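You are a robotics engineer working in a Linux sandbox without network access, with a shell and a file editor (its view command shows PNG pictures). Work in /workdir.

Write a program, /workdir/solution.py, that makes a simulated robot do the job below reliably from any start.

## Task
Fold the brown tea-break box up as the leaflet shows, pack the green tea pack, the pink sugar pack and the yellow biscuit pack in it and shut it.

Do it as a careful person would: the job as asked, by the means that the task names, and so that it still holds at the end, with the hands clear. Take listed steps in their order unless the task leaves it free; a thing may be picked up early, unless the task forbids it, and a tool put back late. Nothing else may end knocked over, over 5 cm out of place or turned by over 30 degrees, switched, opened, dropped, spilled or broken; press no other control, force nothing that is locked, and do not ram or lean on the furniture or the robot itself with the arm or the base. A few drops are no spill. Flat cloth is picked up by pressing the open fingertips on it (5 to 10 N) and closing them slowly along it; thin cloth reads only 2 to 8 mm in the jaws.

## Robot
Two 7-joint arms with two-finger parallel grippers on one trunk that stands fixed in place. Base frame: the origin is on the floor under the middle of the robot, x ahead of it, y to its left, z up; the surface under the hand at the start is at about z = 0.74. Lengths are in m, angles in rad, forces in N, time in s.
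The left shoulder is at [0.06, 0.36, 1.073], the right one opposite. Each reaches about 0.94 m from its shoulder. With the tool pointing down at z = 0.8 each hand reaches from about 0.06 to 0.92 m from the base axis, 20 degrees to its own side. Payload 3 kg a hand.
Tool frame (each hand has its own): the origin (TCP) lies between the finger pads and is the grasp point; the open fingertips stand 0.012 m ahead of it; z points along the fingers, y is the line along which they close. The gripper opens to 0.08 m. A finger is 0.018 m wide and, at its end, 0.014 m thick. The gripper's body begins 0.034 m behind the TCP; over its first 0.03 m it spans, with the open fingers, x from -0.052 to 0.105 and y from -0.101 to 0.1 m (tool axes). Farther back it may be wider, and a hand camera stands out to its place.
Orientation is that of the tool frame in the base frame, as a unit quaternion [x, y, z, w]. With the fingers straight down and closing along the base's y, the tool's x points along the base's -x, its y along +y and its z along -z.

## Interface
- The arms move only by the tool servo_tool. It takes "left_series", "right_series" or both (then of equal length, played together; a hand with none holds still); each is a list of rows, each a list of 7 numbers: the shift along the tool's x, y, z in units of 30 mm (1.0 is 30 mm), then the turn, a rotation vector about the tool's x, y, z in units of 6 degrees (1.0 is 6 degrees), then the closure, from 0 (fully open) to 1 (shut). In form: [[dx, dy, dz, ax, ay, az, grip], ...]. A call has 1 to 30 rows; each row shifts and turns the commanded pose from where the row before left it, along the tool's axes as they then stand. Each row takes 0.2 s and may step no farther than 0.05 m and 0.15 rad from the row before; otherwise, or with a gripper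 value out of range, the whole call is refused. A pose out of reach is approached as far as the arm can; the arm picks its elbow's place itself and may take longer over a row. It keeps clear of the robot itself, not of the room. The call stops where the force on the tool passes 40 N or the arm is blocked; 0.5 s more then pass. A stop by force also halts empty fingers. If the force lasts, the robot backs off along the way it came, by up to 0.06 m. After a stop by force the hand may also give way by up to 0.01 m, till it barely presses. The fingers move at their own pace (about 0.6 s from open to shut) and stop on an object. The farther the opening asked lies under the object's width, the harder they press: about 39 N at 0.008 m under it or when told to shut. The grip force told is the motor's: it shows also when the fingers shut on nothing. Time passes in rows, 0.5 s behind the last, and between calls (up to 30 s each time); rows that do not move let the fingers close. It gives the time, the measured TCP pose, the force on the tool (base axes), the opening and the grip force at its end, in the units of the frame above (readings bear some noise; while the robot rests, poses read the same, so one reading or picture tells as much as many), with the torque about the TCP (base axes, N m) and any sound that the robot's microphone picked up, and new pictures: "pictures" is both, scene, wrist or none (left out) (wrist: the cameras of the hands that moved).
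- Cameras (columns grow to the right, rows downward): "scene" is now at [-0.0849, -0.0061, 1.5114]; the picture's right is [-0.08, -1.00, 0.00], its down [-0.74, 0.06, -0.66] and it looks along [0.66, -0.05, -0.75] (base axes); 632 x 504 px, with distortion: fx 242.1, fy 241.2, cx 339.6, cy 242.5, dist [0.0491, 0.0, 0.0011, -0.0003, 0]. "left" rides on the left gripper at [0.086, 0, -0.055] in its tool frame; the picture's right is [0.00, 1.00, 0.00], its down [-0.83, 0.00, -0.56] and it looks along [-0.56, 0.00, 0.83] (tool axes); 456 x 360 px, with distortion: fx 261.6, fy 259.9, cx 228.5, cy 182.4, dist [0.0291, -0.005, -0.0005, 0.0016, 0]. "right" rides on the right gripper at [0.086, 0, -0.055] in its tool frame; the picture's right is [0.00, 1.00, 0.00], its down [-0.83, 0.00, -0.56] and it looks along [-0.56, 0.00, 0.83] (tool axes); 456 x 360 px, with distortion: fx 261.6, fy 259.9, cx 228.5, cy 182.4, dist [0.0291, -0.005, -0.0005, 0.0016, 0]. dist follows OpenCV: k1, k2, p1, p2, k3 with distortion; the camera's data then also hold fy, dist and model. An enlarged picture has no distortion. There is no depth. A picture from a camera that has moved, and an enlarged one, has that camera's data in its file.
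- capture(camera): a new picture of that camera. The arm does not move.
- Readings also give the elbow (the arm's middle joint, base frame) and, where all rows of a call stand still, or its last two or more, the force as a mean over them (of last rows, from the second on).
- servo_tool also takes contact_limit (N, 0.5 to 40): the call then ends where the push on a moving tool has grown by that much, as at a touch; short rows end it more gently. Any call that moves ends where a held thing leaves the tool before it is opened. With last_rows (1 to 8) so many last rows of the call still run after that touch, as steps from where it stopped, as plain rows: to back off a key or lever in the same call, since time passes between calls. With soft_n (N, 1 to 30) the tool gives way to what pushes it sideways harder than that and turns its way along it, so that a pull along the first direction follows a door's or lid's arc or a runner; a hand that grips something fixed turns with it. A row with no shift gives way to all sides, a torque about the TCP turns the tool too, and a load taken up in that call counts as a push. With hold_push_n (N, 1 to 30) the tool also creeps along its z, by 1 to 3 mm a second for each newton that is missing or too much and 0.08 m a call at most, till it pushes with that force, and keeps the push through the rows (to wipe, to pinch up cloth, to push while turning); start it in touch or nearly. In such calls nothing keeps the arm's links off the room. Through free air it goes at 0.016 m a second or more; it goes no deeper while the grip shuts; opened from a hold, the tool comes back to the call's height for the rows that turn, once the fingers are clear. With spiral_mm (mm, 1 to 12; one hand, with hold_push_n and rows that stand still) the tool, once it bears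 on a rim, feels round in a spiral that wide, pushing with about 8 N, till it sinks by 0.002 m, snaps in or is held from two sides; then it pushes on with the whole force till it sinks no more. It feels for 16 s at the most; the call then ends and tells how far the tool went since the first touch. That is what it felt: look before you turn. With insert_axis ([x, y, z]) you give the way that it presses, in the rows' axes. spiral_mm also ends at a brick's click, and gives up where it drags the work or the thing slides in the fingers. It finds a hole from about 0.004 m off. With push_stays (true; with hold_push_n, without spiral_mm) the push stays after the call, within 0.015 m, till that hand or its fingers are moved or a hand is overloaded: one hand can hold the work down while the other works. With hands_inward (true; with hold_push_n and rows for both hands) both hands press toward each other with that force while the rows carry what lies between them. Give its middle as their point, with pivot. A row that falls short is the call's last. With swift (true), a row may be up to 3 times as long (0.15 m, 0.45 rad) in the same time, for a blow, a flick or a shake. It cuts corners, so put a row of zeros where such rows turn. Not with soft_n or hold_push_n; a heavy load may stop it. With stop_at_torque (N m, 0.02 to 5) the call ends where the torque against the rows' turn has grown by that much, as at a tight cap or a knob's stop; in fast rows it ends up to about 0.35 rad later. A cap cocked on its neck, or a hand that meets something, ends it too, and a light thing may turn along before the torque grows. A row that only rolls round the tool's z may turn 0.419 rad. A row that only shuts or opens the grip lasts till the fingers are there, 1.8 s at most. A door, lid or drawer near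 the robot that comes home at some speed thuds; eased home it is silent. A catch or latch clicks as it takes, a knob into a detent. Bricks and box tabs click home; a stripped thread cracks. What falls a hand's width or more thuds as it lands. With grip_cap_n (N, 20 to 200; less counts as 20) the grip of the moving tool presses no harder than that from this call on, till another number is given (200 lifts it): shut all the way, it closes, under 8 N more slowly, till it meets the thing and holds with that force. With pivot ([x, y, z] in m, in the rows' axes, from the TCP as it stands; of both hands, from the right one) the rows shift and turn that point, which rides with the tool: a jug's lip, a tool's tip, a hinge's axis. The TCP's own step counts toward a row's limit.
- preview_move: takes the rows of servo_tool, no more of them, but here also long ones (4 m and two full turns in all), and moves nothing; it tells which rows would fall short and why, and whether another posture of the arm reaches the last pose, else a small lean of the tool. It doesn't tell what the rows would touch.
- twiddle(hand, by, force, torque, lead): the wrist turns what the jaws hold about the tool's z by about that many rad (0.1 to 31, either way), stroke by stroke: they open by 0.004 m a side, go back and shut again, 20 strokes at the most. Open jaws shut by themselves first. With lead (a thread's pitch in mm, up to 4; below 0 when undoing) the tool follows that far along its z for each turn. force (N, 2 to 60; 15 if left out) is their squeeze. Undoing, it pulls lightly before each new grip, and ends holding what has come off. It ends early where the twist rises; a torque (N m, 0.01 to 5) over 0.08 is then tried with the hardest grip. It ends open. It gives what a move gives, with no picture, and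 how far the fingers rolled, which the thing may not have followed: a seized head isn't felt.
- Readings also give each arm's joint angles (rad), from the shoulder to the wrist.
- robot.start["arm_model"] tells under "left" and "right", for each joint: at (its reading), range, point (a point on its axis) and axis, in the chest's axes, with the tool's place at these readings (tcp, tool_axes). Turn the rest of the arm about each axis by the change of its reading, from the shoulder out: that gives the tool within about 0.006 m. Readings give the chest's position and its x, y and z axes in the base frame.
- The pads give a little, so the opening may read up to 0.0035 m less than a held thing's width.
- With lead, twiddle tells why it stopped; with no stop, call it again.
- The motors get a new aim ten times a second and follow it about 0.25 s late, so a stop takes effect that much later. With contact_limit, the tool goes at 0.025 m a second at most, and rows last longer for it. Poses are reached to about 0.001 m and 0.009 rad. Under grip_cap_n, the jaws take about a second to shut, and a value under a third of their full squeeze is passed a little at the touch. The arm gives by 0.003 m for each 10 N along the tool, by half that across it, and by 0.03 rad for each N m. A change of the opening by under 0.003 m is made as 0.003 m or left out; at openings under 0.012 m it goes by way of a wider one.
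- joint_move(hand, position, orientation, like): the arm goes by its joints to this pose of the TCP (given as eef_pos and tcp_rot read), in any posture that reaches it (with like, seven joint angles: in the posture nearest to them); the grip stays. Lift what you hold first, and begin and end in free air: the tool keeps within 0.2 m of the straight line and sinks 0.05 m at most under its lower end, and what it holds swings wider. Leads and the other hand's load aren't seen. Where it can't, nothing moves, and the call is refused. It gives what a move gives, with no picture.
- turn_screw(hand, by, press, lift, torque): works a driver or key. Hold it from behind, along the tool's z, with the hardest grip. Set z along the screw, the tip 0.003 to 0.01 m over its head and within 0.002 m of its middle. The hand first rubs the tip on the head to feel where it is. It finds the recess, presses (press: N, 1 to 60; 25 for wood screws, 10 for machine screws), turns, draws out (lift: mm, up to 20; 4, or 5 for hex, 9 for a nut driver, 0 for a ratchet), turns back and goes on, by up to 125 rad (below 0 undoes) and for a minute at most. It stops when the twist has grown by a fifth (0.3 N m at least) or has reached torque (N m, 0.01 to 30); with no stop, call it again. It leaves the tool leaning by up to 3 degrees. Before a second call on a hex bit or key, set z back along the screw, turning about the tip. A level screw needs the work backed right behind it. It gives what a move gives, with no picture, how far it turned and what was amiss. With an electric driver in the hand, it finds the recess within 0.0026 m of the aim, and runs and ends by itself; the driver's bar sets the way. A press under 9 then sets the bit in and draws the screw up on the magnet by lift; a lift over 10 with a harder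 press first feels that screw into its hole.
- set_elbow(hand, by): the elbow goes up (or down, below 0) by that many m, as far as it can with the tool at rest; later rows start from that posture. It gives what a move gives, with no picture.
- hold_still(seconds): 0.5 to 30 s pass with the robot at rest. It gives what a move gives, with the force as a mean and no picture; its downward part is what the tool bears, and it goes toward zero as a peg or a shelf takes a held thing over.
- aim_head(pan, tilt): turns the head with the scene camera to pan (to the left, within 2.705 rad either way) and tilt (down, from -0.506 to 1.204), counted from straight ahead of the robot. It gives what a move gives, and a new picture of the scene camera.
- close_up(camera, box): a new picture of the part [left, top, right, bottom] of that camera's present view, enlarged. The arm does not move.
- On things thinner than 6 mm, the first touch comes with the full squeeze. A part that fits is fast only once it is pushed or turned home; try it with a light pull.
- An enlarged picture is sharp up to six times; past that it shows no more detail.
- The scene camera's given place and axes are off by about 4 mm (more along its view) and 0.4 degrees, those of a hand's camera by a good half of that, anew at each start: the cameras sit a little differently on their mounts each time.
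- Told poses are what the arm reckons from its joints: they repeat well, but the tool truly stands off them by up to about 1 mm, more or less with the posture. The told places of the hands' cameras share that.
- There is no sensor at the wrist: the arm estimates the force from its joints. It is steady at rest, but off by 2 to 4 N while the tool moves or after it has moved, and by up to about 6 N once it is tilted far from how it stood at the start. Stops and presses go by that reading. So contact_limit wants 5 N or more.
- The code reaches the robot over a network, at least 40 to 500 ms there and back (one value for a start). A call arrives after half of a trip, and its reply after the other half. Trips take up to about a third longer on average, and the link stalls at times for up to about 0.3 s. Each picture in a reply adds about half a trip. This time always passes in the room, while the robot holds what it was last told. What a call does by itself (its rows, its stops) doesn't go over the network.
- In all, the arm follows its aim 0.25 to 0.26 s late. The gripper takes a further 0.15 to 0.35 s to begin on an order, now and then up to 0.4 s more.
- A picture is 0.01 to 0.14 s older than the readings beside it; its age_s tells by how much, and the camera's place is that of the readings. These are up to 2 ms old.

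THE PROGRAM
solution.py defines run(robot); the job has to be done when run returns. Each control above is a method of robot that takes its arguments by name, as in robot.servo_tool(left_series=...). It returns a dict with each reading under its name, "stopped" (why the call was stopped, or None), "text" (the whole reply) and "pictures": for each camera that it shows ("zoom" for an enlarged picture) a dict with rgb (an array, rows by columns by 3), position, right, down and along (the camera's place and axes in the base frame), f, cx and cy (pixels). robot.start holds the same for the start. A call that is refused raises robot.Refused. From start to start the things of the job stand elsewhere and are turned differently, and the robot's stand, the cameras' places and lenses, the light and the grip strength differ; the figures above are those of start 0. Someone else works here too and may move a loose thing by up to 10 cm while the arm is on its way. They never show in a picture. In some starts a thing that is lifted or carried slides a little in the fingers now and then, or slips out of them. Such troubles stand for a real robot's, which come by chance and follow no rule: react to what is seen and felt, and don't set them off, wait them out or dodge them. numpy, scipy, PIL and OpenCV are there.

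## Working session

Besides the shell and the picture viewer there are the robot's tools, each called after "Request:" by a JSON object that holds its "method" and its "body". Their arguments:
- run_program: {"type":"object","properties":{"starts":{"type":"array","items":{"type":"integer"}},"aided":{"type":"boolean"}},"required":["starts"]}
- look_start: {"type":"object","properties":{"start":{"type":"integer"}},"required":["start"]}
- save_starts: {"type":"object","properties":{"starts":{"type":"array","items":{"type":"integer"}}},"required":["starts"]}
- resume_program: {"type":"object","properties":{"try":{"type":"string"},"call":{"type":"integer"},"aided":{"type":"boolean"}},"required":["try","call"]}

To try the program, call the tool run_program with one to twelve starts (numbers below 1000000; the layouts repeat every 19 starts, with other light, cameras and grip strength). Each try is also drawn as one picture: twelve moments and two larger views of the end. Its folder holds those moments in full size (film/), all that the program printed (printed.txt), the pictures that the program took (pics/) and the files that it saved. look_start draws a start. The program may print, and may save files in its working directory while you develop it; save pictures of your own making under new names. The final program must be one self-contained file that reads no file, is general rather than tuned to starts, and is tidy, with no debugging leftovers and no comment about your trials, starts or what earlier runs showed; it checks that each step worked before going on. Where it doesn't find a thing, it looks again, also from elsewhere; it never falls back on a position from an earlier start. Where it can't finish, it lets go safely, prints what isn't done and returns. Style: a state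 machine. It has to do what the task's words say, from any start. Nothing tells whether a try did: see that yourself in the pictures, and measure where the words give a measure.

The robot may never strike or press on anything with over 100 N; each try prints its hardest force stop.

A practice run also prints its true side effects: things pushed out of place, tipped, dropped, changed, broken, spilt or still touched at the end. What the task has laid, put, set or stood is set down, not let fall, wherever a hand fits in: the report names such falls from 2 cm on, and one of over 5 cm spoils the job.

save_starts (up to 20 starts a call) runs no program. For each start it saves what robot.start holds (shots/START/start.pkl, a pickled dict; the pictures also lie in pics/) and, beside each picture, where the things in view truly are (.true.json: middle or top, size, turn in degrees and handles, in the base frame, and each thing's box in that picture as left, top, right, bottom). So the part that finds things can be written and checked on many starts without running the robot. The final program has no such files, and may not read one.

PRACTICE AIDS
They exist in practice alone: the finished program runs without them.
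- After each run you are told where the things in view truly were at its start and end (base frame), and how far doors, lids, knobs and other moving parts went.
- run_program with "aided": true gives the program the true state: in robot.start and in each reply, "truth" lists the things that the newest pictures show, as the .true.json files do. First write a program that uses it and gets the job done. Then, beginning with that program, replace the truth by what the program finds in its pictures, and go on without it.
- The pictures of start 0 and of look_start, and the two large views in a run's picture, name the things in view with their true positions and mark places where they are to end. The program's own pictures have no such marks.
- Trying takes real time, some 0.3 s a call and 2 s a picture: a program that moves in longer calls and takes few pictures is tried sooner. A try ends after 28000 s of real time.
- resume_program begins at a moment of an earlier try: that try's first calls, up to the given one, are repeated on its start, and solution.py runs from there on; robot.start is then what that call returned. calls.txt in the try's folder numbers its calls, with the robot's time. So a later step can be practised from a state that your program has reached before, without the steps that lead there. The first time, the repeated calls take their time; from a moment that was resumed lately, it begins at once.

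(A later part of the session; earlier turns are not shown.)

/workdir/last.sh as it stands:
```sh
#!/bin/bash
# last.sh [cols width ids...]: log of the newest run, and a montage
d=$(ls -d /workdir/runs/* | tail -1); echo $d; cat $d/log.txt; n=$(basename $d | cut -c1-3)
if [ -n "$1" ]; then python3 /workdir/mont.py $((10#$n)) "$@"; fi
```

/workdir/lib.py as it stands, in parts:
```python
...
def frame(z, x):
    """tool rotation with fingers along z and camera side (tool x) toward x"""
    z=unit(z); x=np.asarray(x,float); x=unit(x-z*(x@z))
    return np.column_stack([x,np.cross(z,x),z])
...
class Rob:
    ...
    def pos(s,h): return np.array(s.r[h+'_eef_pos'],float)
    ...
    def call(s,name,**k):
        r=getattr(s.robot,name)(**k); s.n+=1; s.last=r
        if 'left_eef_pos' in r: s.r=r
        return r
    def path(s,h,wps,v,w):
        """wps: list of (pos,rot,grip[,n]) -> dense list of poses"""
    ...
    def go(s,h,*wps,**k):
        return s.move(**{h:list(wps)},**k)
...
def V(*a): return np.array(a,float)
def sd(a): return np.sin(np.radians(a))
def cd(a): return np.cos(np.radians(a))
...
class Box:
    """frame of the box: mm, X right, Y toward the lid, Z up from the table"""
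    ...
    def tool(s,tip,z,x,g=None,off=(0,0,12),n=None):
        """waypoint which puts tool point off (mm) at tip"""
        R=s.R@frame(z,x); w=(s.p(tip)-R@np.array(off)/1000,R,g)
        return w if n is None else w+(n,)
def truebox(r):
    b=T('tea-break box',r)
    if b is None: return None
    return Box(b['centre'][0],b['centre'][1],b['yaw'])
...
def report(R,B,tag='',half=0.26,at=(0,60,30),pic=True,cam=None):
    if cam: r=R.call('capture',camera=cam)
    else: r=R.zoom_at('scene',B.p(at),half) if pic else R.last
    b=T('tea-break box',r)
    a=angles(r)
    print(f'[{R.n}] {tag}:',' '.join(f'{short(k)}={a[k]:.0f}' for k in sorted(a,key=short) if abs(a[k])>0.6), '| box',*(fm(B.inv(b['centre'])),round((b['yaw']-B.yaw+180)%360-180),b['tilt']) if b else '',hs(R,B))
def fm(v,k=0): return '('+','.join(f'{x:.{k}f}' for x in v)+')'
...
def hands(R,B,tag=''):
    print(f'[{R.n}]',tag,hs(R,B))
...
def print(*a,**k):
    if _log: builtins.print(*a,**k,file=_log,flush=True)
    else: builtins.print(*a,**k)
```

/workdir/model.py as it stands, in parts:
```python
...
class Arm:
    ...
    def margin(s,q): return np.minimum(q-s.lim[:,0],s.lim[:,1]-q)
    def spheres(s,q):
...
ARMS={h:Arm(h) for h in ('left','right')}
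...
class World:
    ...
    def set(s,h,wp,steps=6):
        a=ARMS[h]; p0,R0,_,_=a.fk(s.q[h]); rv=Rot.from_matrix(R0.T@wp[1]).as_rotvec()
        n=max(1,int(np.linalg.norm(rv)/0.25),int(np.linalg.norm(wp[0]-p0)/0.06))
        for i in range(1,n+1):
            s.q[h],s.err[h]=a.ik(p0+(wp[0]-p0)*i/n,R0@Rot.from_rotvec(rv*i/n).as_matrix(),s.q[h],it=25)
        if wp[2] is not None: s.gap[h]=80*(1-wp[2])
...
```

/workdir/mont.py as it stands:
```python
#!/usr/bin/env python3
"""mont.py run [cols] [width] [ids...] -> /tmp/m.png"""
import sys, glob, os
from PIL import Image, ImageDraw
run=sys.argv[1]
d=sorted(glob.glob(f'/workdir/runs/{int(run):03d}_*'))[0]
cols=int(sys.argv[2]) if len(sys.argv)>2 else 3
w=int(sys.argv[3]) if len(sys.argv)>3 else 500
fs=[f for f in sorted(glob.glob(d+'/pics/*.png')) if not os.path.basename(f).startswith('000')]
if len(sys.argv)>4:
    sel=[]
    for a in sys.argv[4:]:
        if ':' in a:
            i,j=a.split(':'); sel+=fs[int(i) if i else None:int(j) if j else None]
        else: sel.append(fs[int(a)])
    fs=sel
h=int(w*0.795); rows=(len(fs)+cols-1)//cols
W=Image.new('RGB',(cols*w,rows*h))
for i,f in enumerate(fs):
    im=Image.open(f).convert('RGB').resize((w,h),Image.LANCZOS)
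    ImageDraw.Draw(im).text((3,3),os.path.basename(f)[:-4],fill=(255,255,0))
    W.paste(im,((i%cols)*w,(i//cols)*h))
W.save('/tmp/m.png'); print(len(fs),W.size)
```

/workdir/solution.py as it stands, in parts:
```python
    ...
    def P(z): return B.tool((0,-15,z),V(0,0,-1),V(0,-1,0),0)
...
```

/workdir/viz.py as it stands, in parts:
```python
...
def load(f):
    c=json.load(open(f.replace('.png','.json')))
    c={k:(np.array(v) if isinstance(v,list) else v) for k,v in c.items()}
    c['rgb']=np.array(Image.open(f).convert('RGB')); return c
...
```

```bash
cd /workdir; cat > t.py <<'E'
from model import *
import itertools, time
LAY={0:(.573,.054,-91),2:(.526,-.035,116),3:(.419,-.13,-73),5:(.421,-.01,-57),8:(.397,-.17,-88),9:(.465,.035,-118),12:(.427,-.145,-127),16:(.512,-.163,42),17:(.382,.026,-92),'a':(.48,0,0),'b':(.48,-.1,180)}
def lr(W):
    a,b=ARMS['left'].spheres(W.q['left']),ARMS['right'].spheres(W.q['right'])
    return (np.linalg.norm(a[:,None,:3]-b[None,:,:3],axis=-1)-a[:,None,3]-b[None,:,3]).min()*1000
for k,l in LAY.items():
    B=Box(*l); res=[]
    for hl,hp in (('right','left'),('left','right')):
      for s in (-1,1):
        L={};P={}
        for xl,sl in itertools.product((70,),(0,15)):
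            W=World(B); qs=[]
            for y,z in ((-121,1),(-59,55),(-20,35)):
                W.set(hl,B.tool((s*xl,y,z),V(s*sd(sl),0,-cd(sl)),V(0,-1,0),1,off=(-9,0,12))); qs.append((W.q[hl].copy(),W.err[hl]))
            L[xl,sl]=qs
        for xp,lp,cam in itertools.product((180,220),(0,15,30),(1,)):
            W=World(B); W.set(hp,B.tool((s*xp,0,3),V(-s*sd(lp),0,-cd(lp)),V(s*cam,0,0),0)); P[xp,lp,cam]=(W.q[hp].copy(),W.err[hp])
        for kl,qs in L.items():
            for kp,(qp,ep) in P.items():
                if ep>1e-3 or max(e for q,e in qs)>1e-3: continue
                c=[]
                for q,e in qs:
                    W.q={hl:q,hp:qp}; c.append(lr(W))
                m=min(ARMS[hp].margin(qp).min(),*[ARMS[hl].margin(q).min() for q,e in qs])
                res.append((round(min(c)),round(c[0]),round(np.degrees(m)),hl[0],s,kl,kp[:2]))
    res.sort(reverse=True); print(k,l,res[:1],[r for r in res if r[5][1]==0][:1],[r for r in res if r[5][1]==0 and r[6][0]==180][:1])
E
time python3 t.py
```

```text
0 (0.573, 0.054, -91) [(115, 155, 44, 'r', -1, (70, 15), (220, 30))] [(69, 89, 46, 'l', 1, (70, 0), (220, 30))] [(37, 52, 45, 'l', 1, (70, 0), (180, 30))]
2 (0.526, -0.035, 116) [(120, 167, 40, 'l', -1, (70, 15), (220, 30))] [(67, 123, 38, 'l', -1, (70, 0), (220, 30))] [(32, 90, 38, 'l', -1, (70, 0), (180, 30))]
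3 (0.419, -0.13, -73) [(124, 159, 36, 'l', 1, (70, 15), (220, 30))] [(80, 80, 12, 'r', -1, (70, 0), (220, 15))] [(61, 76, 12, 'r', -1, (70, 0), (180, 15))]
5 (0.421, -0.01, -57) [(115, 153, 29, 'l', 1, (70, 15), (220, 30))] [(76, 107, 11, 'r', -1, (70, 0), (220, 30))] [(61, 79, 6, 'r', -1, (70, 0), (180, 15))]
8 (0.397, -0.17, -88) [(126, 156, 23, 'l', 1, (70, 15), (220, 30))] [(78, 103, 23, 'l', 1, (70, 0), (220, 30))] [(47, 47, 10, 'r', -1, (70, 0), (180, 15))]
9 (0.465, 0.035, -118) [(117, 156, 37, 'r', -1, (70, 15), (220, 30))] [(81, 103, 22, 'l', 1, (70, 0), (220, 30))] [(52, 66, 15, 'l', 1, (70, 0), (180, 15))]
12 (0.427, -0.145, -127) [(114, 144, 20, 'r', -1, (70, 15), (220, 30))] [(80, 104, 4, 'l', 1, (70, 0), (220, 30))] [(41, 69, 8, 'l', 1, (70, 0), (180, 30))]
16 (0.512, -0.163, 42) [(127, 180, 31, 'r', 1, (70, 15), (220, 30))] [(76, 137, 31, 'r', 1, (70, 0), (220, 30))] [(43, 111, 34, 'r', 1, (70, 0), (180, 30))]
17 (0.382, 0.026, -92) [(127, 156, 21, 'l', 1, (70, 15), (220, 30))] [(79, 103, 22, 'l', 1, (70, 0), (220, 30))] [(39, 67, 25, 'l', 1, (70, 0), (180, 30))]
a (0.48, 0, 0) [(44, 86, 14, 'r', -1, (70, 15), (220, 15))] [(18, 74, 14, 'r', -1, (70, 0), (220, 15))] [(-10, 57, 14, 'r', -1, (70, 0), (180, 15))]
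b (0.48, -0.1, 180) [(77, 77, 8, 'r', 1, (70, 15), (220, 30))] [(13, 13, 12, 'r', 1, (70, 0), (220, 30))] [(-16, -16, 12, 'r', 1, (70, 0), (180, 30))]
real	0m8.570s
user	0m8.718s
sys	0m0.040s
```

```bash
cd /workdir; python3 - <<'E'
import json
for k in range(19):
    d=json.load(open(f'shots/{k}/pics/000_scene.true.json')); d=d if isinstance(d,list) else d['things']
    print(k,[t['foot_top_z'] for t in d if t['name']=='brown tea-break box'],end=' ')
E
cat > steps.py <<'E'
from lib import *
Z=V(0,0,1)
HAND={-1:'left',1:'right'}
class Stop(Exception): pass
def ok(r):
    if r['stopped']: raise Stop(r['stopped'])
    return r
def tipat(B,P,z,x,g,ox=0,oy=None):
    """waypoint with the finger tip's point (ox, lowest y edge or oy) at P"""
    Rm=frame(z,x)
    if oy is None: oy=0 if abs(Rm[2,1])<0.02 else -np.sign(Rm[2,1])*(14+40*(1-g))
    return B.tool(P,z,x,g,off=(ox,oy,12))
def pin_flap(R,B,s,h,X=222,lean=30):
    P=lambda z: tipat(B,(s*X,0,z),V(-s*sd(lean),0,-cd(lean)),V(s,0,0),0,ox=9)
    ok(R.go(h,P(70),P(15))); ok(R.go(h,P(5),v=0.04)); ok(R.go(h,P(-4),v=0.012))
def tipz(R,B,h,wp_fn):
    pass
def front_wall(R,B,s,h,rep):
    X=s*80; z=V(s*sd(15),0,-cd(15))
    E=lambda y,zz: tipat(B,(X,y,zz),z,V(0,-1,0),1,ox=-9)
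    height=lambda: (R.pos(h)[2]-E(0,0)[0][2])*1000
    ok(R.go(h,E(-100,70),E(-100,15))); ok(R.go(h,E(-100,5),v=0.04)); ok(R.go(h,E(-100,1),v=0.01))
    dz=height()-3; print('dz',dz)
    ok(R.go(h,E(-100,8),E(-125,8),v=0.06)); ok(R.go(h,E(-125,0.8+dz),v=0.012))
    print('height',height()-dz)
    def A(a,b): return E(-59-61.5*cd(a)-1.5*sd(a)+b,0.8+dz+61.5*sd(a))
    def Q(a,r=50): return E(-59-r*cd(a)-1.5*sd(a),1.5+r*sd(a)-1.5*cd(a))
    ok(R.go(h,A(0,4),v=0.01)); rep('in'); print('height',height()-dz)
    ok(R.go(h,A(5,4),A(10,4),A(20,4),A(30,3),v=0.015)); rep('30')
    ok(R.go(h,A(45,2),E(-91,48),E(-76,50),*[Q(a) for a in range(90,141,10)],v=0.04)); rep('140')
    R.call('hold_still',seconds=8); rep('held')
    ok(R.go(h,*[Q(a) for a in range(130,89,-10)],E(-100,52),E(-110,90),v=0.1)); rep('released')
E
cat > solution.py <<'E'
import sys; sys.path.insert(0,'/workdir')
from steps import *
def run(robot):
    R=Rob(robot); R.cam('scene')
    B=truebox(robot.start)
    def rep(tag): report(R,B,tag,cam='right'); print('   elbows',fm(R.r['left_elbow'],2),fm(R.r['right_elbow'],2))
    pin_flap(R,B,-1,'left'); hands(R,B)
    front_wall(R,B,-1,'right',rep)
E
```

```text
0 [[0.74, 0.743]] 1 [[0.74, 0.743]] 2 [[0.74, 0.743]] 3 [[0.74, 0.743]] 4 [[0.74, 0.743]] 5 [[0.74, 0.743]] 6 [[0.74, 0.743]] 7 [[0.74, 0.743]] 8 [[0.74, 0.743]] 9 [[0.74, 0.743]] 10 [[0.74, 0.743]] 11 [[0.74, 0.743]] 12 [[0.74, 0.743]] 13 [[0.74, 0.743]] 14 [[0.74, 0.743]] 15 [[0.74, 0.743]] 16 [[0.74, 0.743]] 17 [[0.74, 0.743]] 18 [[0.74, 0.743]] 
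```

Request:
{"method": "run_program", "body": {"starts": [1], "aided": true}}

```text
start 1: the program ran to its end; ended at 35 s after 18 calls; force stops 0; side effects: tea mailer left inner is still touched; picture: runs/024_start1/film.png
truly, at the start (base frame, m): brown tea-break box middle [0.456, 0.022, 0.741], turned -88.0 degrees; green tea pack middle [0.764, 0.262, 0.749], turned 165.0 degrees; brown tea-break box inside top [0.46, 0.022, 0.743], turned -88.0 degrees; pink sugar pack middle [0.527, -0.311, 0.748], turned -104.0 degrees; yellow biscuit pack middle [0.62, -0.225, 0.749], turned 92.0 degrees; brown tea-break box right lid wing middle [0.639, -0.088, 0.741], turned to 0.0 degrees (shut 90.0, open 0.0); brown tea-break box right inner wall middle [0.462, -0.182, 0.741], turned to 0.0 degrees (shut 90.0, open 0.0); brown tea-break box right back ear middle [0.549, -0.102, 0.741], turned to 0.0 degrees (shut 90.0, open 0.0); brown tea-break box left back ear middle [0.541, 0.15, 0.741], turned to 0.0 degrees (shut 90.0, open 0.0); brown tea-break box right wall top middle [0.461, -0.148, 0.741], turned to 0.0 degrees (shut 90.0, open 0.0); brown tea-break box left lid wing middle [0.633, 0.142, 0.741], turned to 0.0 degrees (shut 90.0, open 0.0); brown tea-break box left outer wall middle [0.452, 0.157, 0.741], turned to -0.0 degrees (shut 90.0, open 0.0); brown tea-break box left wall top middle [0.451, 0.191, 0.741], turned to 0.0 degrees (shut 90.0, open 0.0); brown tea-break box back wall middle [0.547, 0.024, 0.741], turned to -0.0 degrees (shut 90.0, open 0.0); brown tea-break box right outer wall middle [0.46, -0.113, 0.741], turned to -0.0 degrees (shut 90.0, open 0.0); brown tea-break box left inner wall middle [0.45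, 0.226, 0.741], turned to 0.0 degrees (shut 90.0, open 0.0)
truly, at the end (base frame, m): brown tea-break box middle [0.472, 0.023, 0.742], turned -85.0 degrees; green tea pack middle [0.764, 0.262, 0.749], turned 165.0 degrees; brown tea-break box inside top [0.476, 0.024, 0.743], turned -85.0 degrees; pink sugar pack middle [0.527, -0.311, 0.748], turned -104.0 degrees; yellow biscuit pack middle [0.62, -0.225, 0.749], turned 92.0 degrees; brown tea-break box left inner wall middle [0.454, 0.227, 0.741], turned to 0.2 degrees (shut 90.0, open 0.0); brown tea-break box left wall top middle [0.457, 0.192, 0.741], turned to 0.0 degrees (shut 90.0, open 0.0); brown tea-break box left outer wall middle [0.46, 0.158, 0.742], turned to -0.2 degrees (shut 90.0, open 0.0); brown tea-break box left front ear middle [0.372, 0.141, 0.742], turned to 0.7 degrees (shut 90.0, open 0.0); brown tea-break box left back ear middle [0.549, 0.157, 0.742], turned to 0.8 degrees (shut 90.0, open 0.0); brown tea-break box front wall middle [0.382, 0.015, 0.742], turned to 0.1 degrees (shut 90.0, open 0.0); brown tea-break box left lid wing middle [0.641, 0.154, 0.742], turned to 0.5 degrees (shut 90.0, open 0.0); brown tea-break box back wall middle [0.562, 0.031, 0.742], turned to -0.2 degrees (shut 90.0, open 0.0); brown tea-break box right front ear middle [0.394, -0.11, 0.742], turned to 0.9 degrees (shut 90.0, open 0.0); brown tea-break box right outer wall middle [0.483, -0.111, 0.742], turned to 0.2 degrees (shut 90.0, open 0.0); brown tea-break box lid middle [0.65, 0.039, 0.742], turned to 0.1 degrees (shut 90.0, open 0.0)
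truly, parts that move: brown tea-break box right lid wing turns from 90 (shut) to 0 (open) degrees: 0 at the start, 0 to 0 on the way, 0 at the end; brown tea-break box right inner wall turns from 90 (shut) to 0 (open) degrees: 0 at the start, 0 to 0 on the way, 0 at the end; brown tea-break box right back ear turns from 90 (shut) to 0 (open) degrees: 0 at the start, 0 to 0 on the way, 0 at the end; brown tea-break box left back ear turns from 90 (shut) to 0 (open) degrees: 0 at the start, 0 to 0.8 on the way, 0.8 at the end; brown tea-break box right wall top turns from 90 (shut) to 0 (open) degrees: 0 at the start, 0 to 0 on the way, -0 at the end; brown tea-break box left lid wing turns from 90 (shut) to 0 (open) degrees: 0 at the start, 0 to 0.5 on the way, 0.5 at the end; brown tea-break box left outer wall turns from 90 (shut) to 0 (open) degrees: -0 at the start, -5.8 to -0 on the way, -0.2 at the end; brown tea-break box left wall top turns from 90 (shut) to 0 (open) degrees: 0 at the start, -0.1 to 5.9 on the way, 0 at the end
```

```bash
cd /workdir; ./last.sh
```

```text
/workdir/runs/024_start1
[3]  | l(-213.9,-0.4,7.3) F(2,-5,19) g79.9 | r(306.9,162.5,237.0) F(1,-1,-1) g79.9
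dz -0.014576546904063292
height 0.9999999999999982
[10] in:  | box (0,3,2) 0 0 | l(-214.4,0.9,7.2) F(1,-2,17) g79.9 | r(-93.2,-127.6,5.0) F(3,-7,3)
   elbows (0.25,0.31,1.33) (0.22,-0.18,1.29)
height 1.4000000000000652
[12] 30: F=10 lI=7 lO=-6 lT=6 | box (-3,10,30) 2 7 | l(-213.8,2.1,7.4) F(3,1,16) g79.9 | r(-93.2,-120.9,33.8) F(2,-5,-2)
   elbows (0.25,0.31,1.33) (0.21,-0.19,1.31)
[14] 140: lBe=1 lFe=1 rFe=1 | box (-0,16,2) 3 0 | l(-213.7,2.0,7.4) F(2,-0,17) g79.6 | r(-93.1,-30.7,38.9) F(-0,-1,2)
   elbows (0.25,0.31,1.33) (0.25,-0.20,1.29)
[16] held: lBe=1 lFe=1 rFe=1 | box (-0,16,2) 3 0 | l(-213.7,2.0,7.4) F(3,0,17) g79.6 | r(-93.2,-30.8,39.1) F(-1,-1,1)
   elbows (0.25,0.31,1.33) (0.25,-0.20,1.29)
[18] released: lBe=1 lFe=1 rFe=1 | box (-0,16,2) 3 0 | l(-213.7,1.9,7.4) F(2,1,15) g79.6 | r(-92.8,-118.5,94.3) F(1,-1,-0)
   elbows (0.25,0.31,1.33) (0.18,-0.22,1.34)
```

```bash
cd /workdir; ls; cat lib.py
```

```text
__pycache__
cams.pkl
last.sh
lib.py
model.py
mont.py
pics
runs
shots
solution.py
start0
steps.py
t.py
tops.py
viz.py
import numpy as np, time, pickle, cv2
from scipy.spatial.transform import Rotation as Rot, Slerp
from PIL import Image
np.set_printoptions(precision=1, suppress=True, linewidth=200)
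HANDS=('left','right')
def unit(v):
    v=np.asarray(v,float); return v/np.linalg.norm(v)
def frame(z, x):
    """tool rotation with fingers along z and camera side (tool x) toward x"""
    z=unit(z); x=np.asarray(x,float); x=unit(x-z*(x@z))
    return np.column_stack([x,np.cross(z,x),z])
def rot(axis,deg):
    return Rot.from_rotvec(unit(axis)*np.radians(deg)).as_matrix()
DOWN=frame([0,0,-1],[-1,0,0])
def T(name, r):
    for t in r.get('truth', []):
        if t['name'].endswith(name): return t
class Rob:
    def __init__(s, robot):
        s.robot=robot; s.r=robot.start; s.last=robot.start
        s.grip={h: float(np.clip(1-s.r[h+'_finger_gap']/0.08,0,1)) for h in HANDS}
        for h in HANDS:
            if s.r[h+'_grip_force']>5: s.grip[h]=1.0
        s.n=0; s.cmd={}
        s.sync()
    def sync(s,*hands):
        for h in hands or HANDS: s.cmd[h]=(s.pos(h),s.rot(h))
    def press(s,h,n,rows=6,**k):
        r=s.call('servo_tool',**{h+'_series':[[0,0,0,0,0,0,s.grip[h]]]*rows},hold_push_n=n,push_stays=True,**k); s.sync(h); return r
    def pos(s,h): return np.array(s.r[h+'_eef_pos'],float)
    def rot(s,h): return Rot.from_quat(s.r[h+'_tcp_rot']).as_matrix()
    def force(s,h): return np.array(s.r[h+'_wrist_force'],float)
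    def call(s,name,**k):
        r=getattr(s.robot,name)(**k); s.n+=1; s.last=r
        if 'left_eef_pos' in r: s.r=r
        return r
    def path(s,h,wps,v,w):
        """wps: list of (pos,rot,grip[,n]) -> dense list of poses"""
        (p,R),g=s.cmd[h],s.grip[h]; out=[]
        for wp in wps:
            p1,R1,g1=wp[:3]
            p1=p if p1 is None else np.asarray(p1,float); R1=R if R1 is None else R1; g1=g if g1 is None else g1
            rv=Rot.from_matrix(R.T@R1).as_rotvec()
            n=max(1,int(np.ceil(np.linalg.norm(p1-p)/(v*0.2)-1e-6)),int(np.ceil(np.linalg.norm(rv)/(w*0.2)-1e-6)))
            if len(wp)>3: n=max(n,wp[3])
            for i in range(1,n+1):
                out.append((p+(p1-p)*i/n, R@Rot.from_rotvec(rv*i/n).as_matrix(), g1))
            p,R,g=p1,R1,g1
        return out
    def play(s,paths,**k):
        n=max(len(p) for p in paths.values())
        paths={h:p+[p[-1]]*(n-len(p)) for h,p in paths.items()}
        pics=k.pop('pictures',None)
        nc=int(np.ceil(n/29)); per=int(np.ceil(n/nc))
        for i in range(0,n,per):
            args={}
            for h,pa in paths.items():
                p,R=s.cmd[h]; rows=[]
                for p1,R1,g in pa[i:i+per]:
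                    d=R.T@(p1-p); rv=Rot.from_matrix(R.T@R1).as_rotvec()
                    d*=min(1,0.0495/max(1e-9,np.linalg.norm(d))); rv*=min(1,0.148/max(1e-9,np.linalg.norm(rv)))
                    rows.append([*map(float,d/0.03),*map(float,rv/np.radians(6)),float(g)])
                    p=p+R@d; R=R@Rot.from_rotvec(rv).as_matrix(); s.grip[h]=g
                args[h+'_series']=rows; s.cmd[h]=(p,R)
            if pics and i+per>=n: args['pictures']=pics
            r=s.call('servo_tool',**args,**k)
            for h in paths:
                e=np.linalg.norm(s.pos(h)-s.cmd[h][0]); a=Rot.from_matrix(s.rot(h).T@s.cmd[h][1]).magnitude()
                extra=[(kk,r[kk]) for kk in r if 'short' in kk or 'reach' in kk or 'note' in kk or 'limit' in kk]
                if (e>0.013 or a>0.1) and not r['stopped']:
                    print(f'  OFF {h} {e*1000:.0f}mm {np.degrees(a):.0f}deg', np.round(r[h+'_joint angles'],2).tolist(), r['text'].split('head pan')[-1][20:], [kk for kk in r if kk not in s.robot.start]); s.sync(h)
                elif extra: print('  ',extra)
            if r['stopped']:
                print('  STOPPED:',r['stopped'][:150]); s.sync(*paths); break
        snd=[ (kk,r[kk]) for kk in r if 'sound' in kk or 'hear' in kk]
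        if snd: print('  ',snd)
        return r
    def move(s,left=None,right=None,v=0.2,w=0.65,**k):
        paths={h:s.path(h,wp,v,w) for h,wp in (('left',left),('right',right)) if wp}
        return s.play(paths,**k)
    def go(s,h,*wps,**k):
        return s.move(**{h:list(wps)},**k)
    def zoom_at(s,cam,P,half,pic=None):
        """close-up of camera on world point P covering +-half metres"""
        c=s.cam(cam); d=np.asarray(P)-c['position']; z=d@c['along']
        x,y=d@c['right']/z,d@c['down']/z; k=1+c['dist'][0]*(x*x+y*y)
        u,v=c['cx']+c['f']*x*k,c['cy']+c['fy']*y*k
        H,W=c['rgb'].shape[:2]; hw=min(c['f']*half/z,W/2-1); hh=hw*H/W
        u=np.clip(u,hw,W-hw); v=np.clip(v,hh,H-hh)
        r=s.call('close_up',camera=cam,box=[int(u-hw),int(v-hh),int(u+hw),int(v+hh)])
        return r
    def cam(s,cam):
        if not hasattr(s,'pics'):
            s.pics={}
            try: s.pics=pickle.load(open('/workdir/cams.pkl','rb'))
            except Exception: pass
        if cam in s.robot.start.get('pictures',{}) and s.robot.start['t']==0 and not getattr(s,'saved',0):
            s.pics=dict(s.robot.start['pictures']); s.saved=1
            try: pickle.dump(s.pics,open('/workdir/cams.pkl','wb'))
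            except Exception as e: print('cannot save',e)
        c=dict(s.pics[cam])
        if cam!='scene':
            R=s.rot(cam); c['position']=s.pos(cam)+R@np.array([0.086,0,-0.055])
            c['right']=R@np.array([0,1.,0]); c['down']=R@np.array([-0.8265,0,-0.563]); c['along']=R@np.array([-0.563,0,0.8265])
        return c
def angles(r):
    ts={t['name'][20:]:t for t in r.get('truth',[]) if 'now' in t and 'tea-break' in t['name']}
    a={k:t['now'] for k,t in ts.items()}
    b=T('tea-break box',r)
    if b:
        ey=V(-sd(b['yaw']),cd(b['yaw']),0)
        for wall,sg,kids in (('back wall',1,('left back ear','right back ear')),('front wall',-1,('left front ear','right front ear'))):
            for k in kids:
                if wall not in a and k in ts:
                    ax=np.array(ts[k]['axis'])*(1 if k[0]=='l' else -1)*sg
                    a[wall]=np.degrees(np.arctan2(ax[2],ax@ey*sg))
    return a
def V(*a): return np.array(a,float)
def sd(a): return np.sin(np.radians(a))
def cd(a): return np.cos(np.radians(a))
TABLE=0.74
class Box:
    """frame of the box: mm, X right, Y toward the lid, Z up from the table"""
    def __init__(s,x,y,yaw):
        s.o=V(x,y,TABLE); s.yaw=yaw; s.R=rot([0,0,1],yaw)
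    def p(s,*a):
        return s.o+s.R@(np.array(a,float).reshape(3)/1000)
    def inv(s,P): return s.R.T@(np.asarray(P)-s.o)*1000
    def tool(s,tip,z,x,g=None,off=(0,0,12),n=None):
        """waypoint which puts tool point off (mm) at tip"""
        R=s.R@frame(z,x); w=(s.p(tip)-R@np.array(off)/1000,R,g)
        return w if n is None else w+(n,)
def truebox(r):
    b=T('tea-break box',r)
    if b is None: return None
    return Box(b['centre'][0],b['centre'][1],b['yaw'])
SH={'left':'l','right':'r','front':'F','back':'B','ear':'e','outer':'O','inner':'I','wall':'','top':'T','lid':'L','wing':'w','tuck':'Tuck','flap':''}
def short(n): return ''.join(SH.get(w,w) for w in n.split())
def report(R,B,tag='',half=0.26,at=(0,60,30),pic=True,cam=None):
    if cam: r=R.call('capture',camera=cam)
    else: r=R.zoom_at('scene',B.p(at),half) if pic else R.last
    b=T('tea-break box',r)
    a=angles(r)
    print(f'[{R.n}] {tag}:',' '.join(f'{short(k)}={a[k]:.0f}' for k in sorted(a,key=short) if abs(a[k])>0.6), '| box',*(fm(B.inv(b['centre'])),round((b['yaw']-B.yaw+180)%360-180),b['tilt']) if b else '',hs(R,B))
def fm(v,k=0): return '('+','.join(f'{x:.{k}f}' for x in v)+')'
def hs(R,B):
    return ' '.join(f"| {h[0]}{fm(B.inv(R.pos(h)+R.rot(h)[:,2]*0.012),1)} F{fm(B.R.T@R.force(h))}"+(f" g{R.r[h+'_finger_gap']*1000:.1f}" if R.r[h+'_finger_gap']>0.0003 else '') for h in HANDS)
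def hands(R,B,tag=''):
    print(f'[{R.n}]',tag,hs(R,B))
import builtins
_log=open('log.txt','w') if __import__('os').path.exists('.link') else None
def print(*a,**k):
    if _log: builtins.print(*a,**k,file=_log,flush=True)
    else: builtins.print(*a,**k)
```

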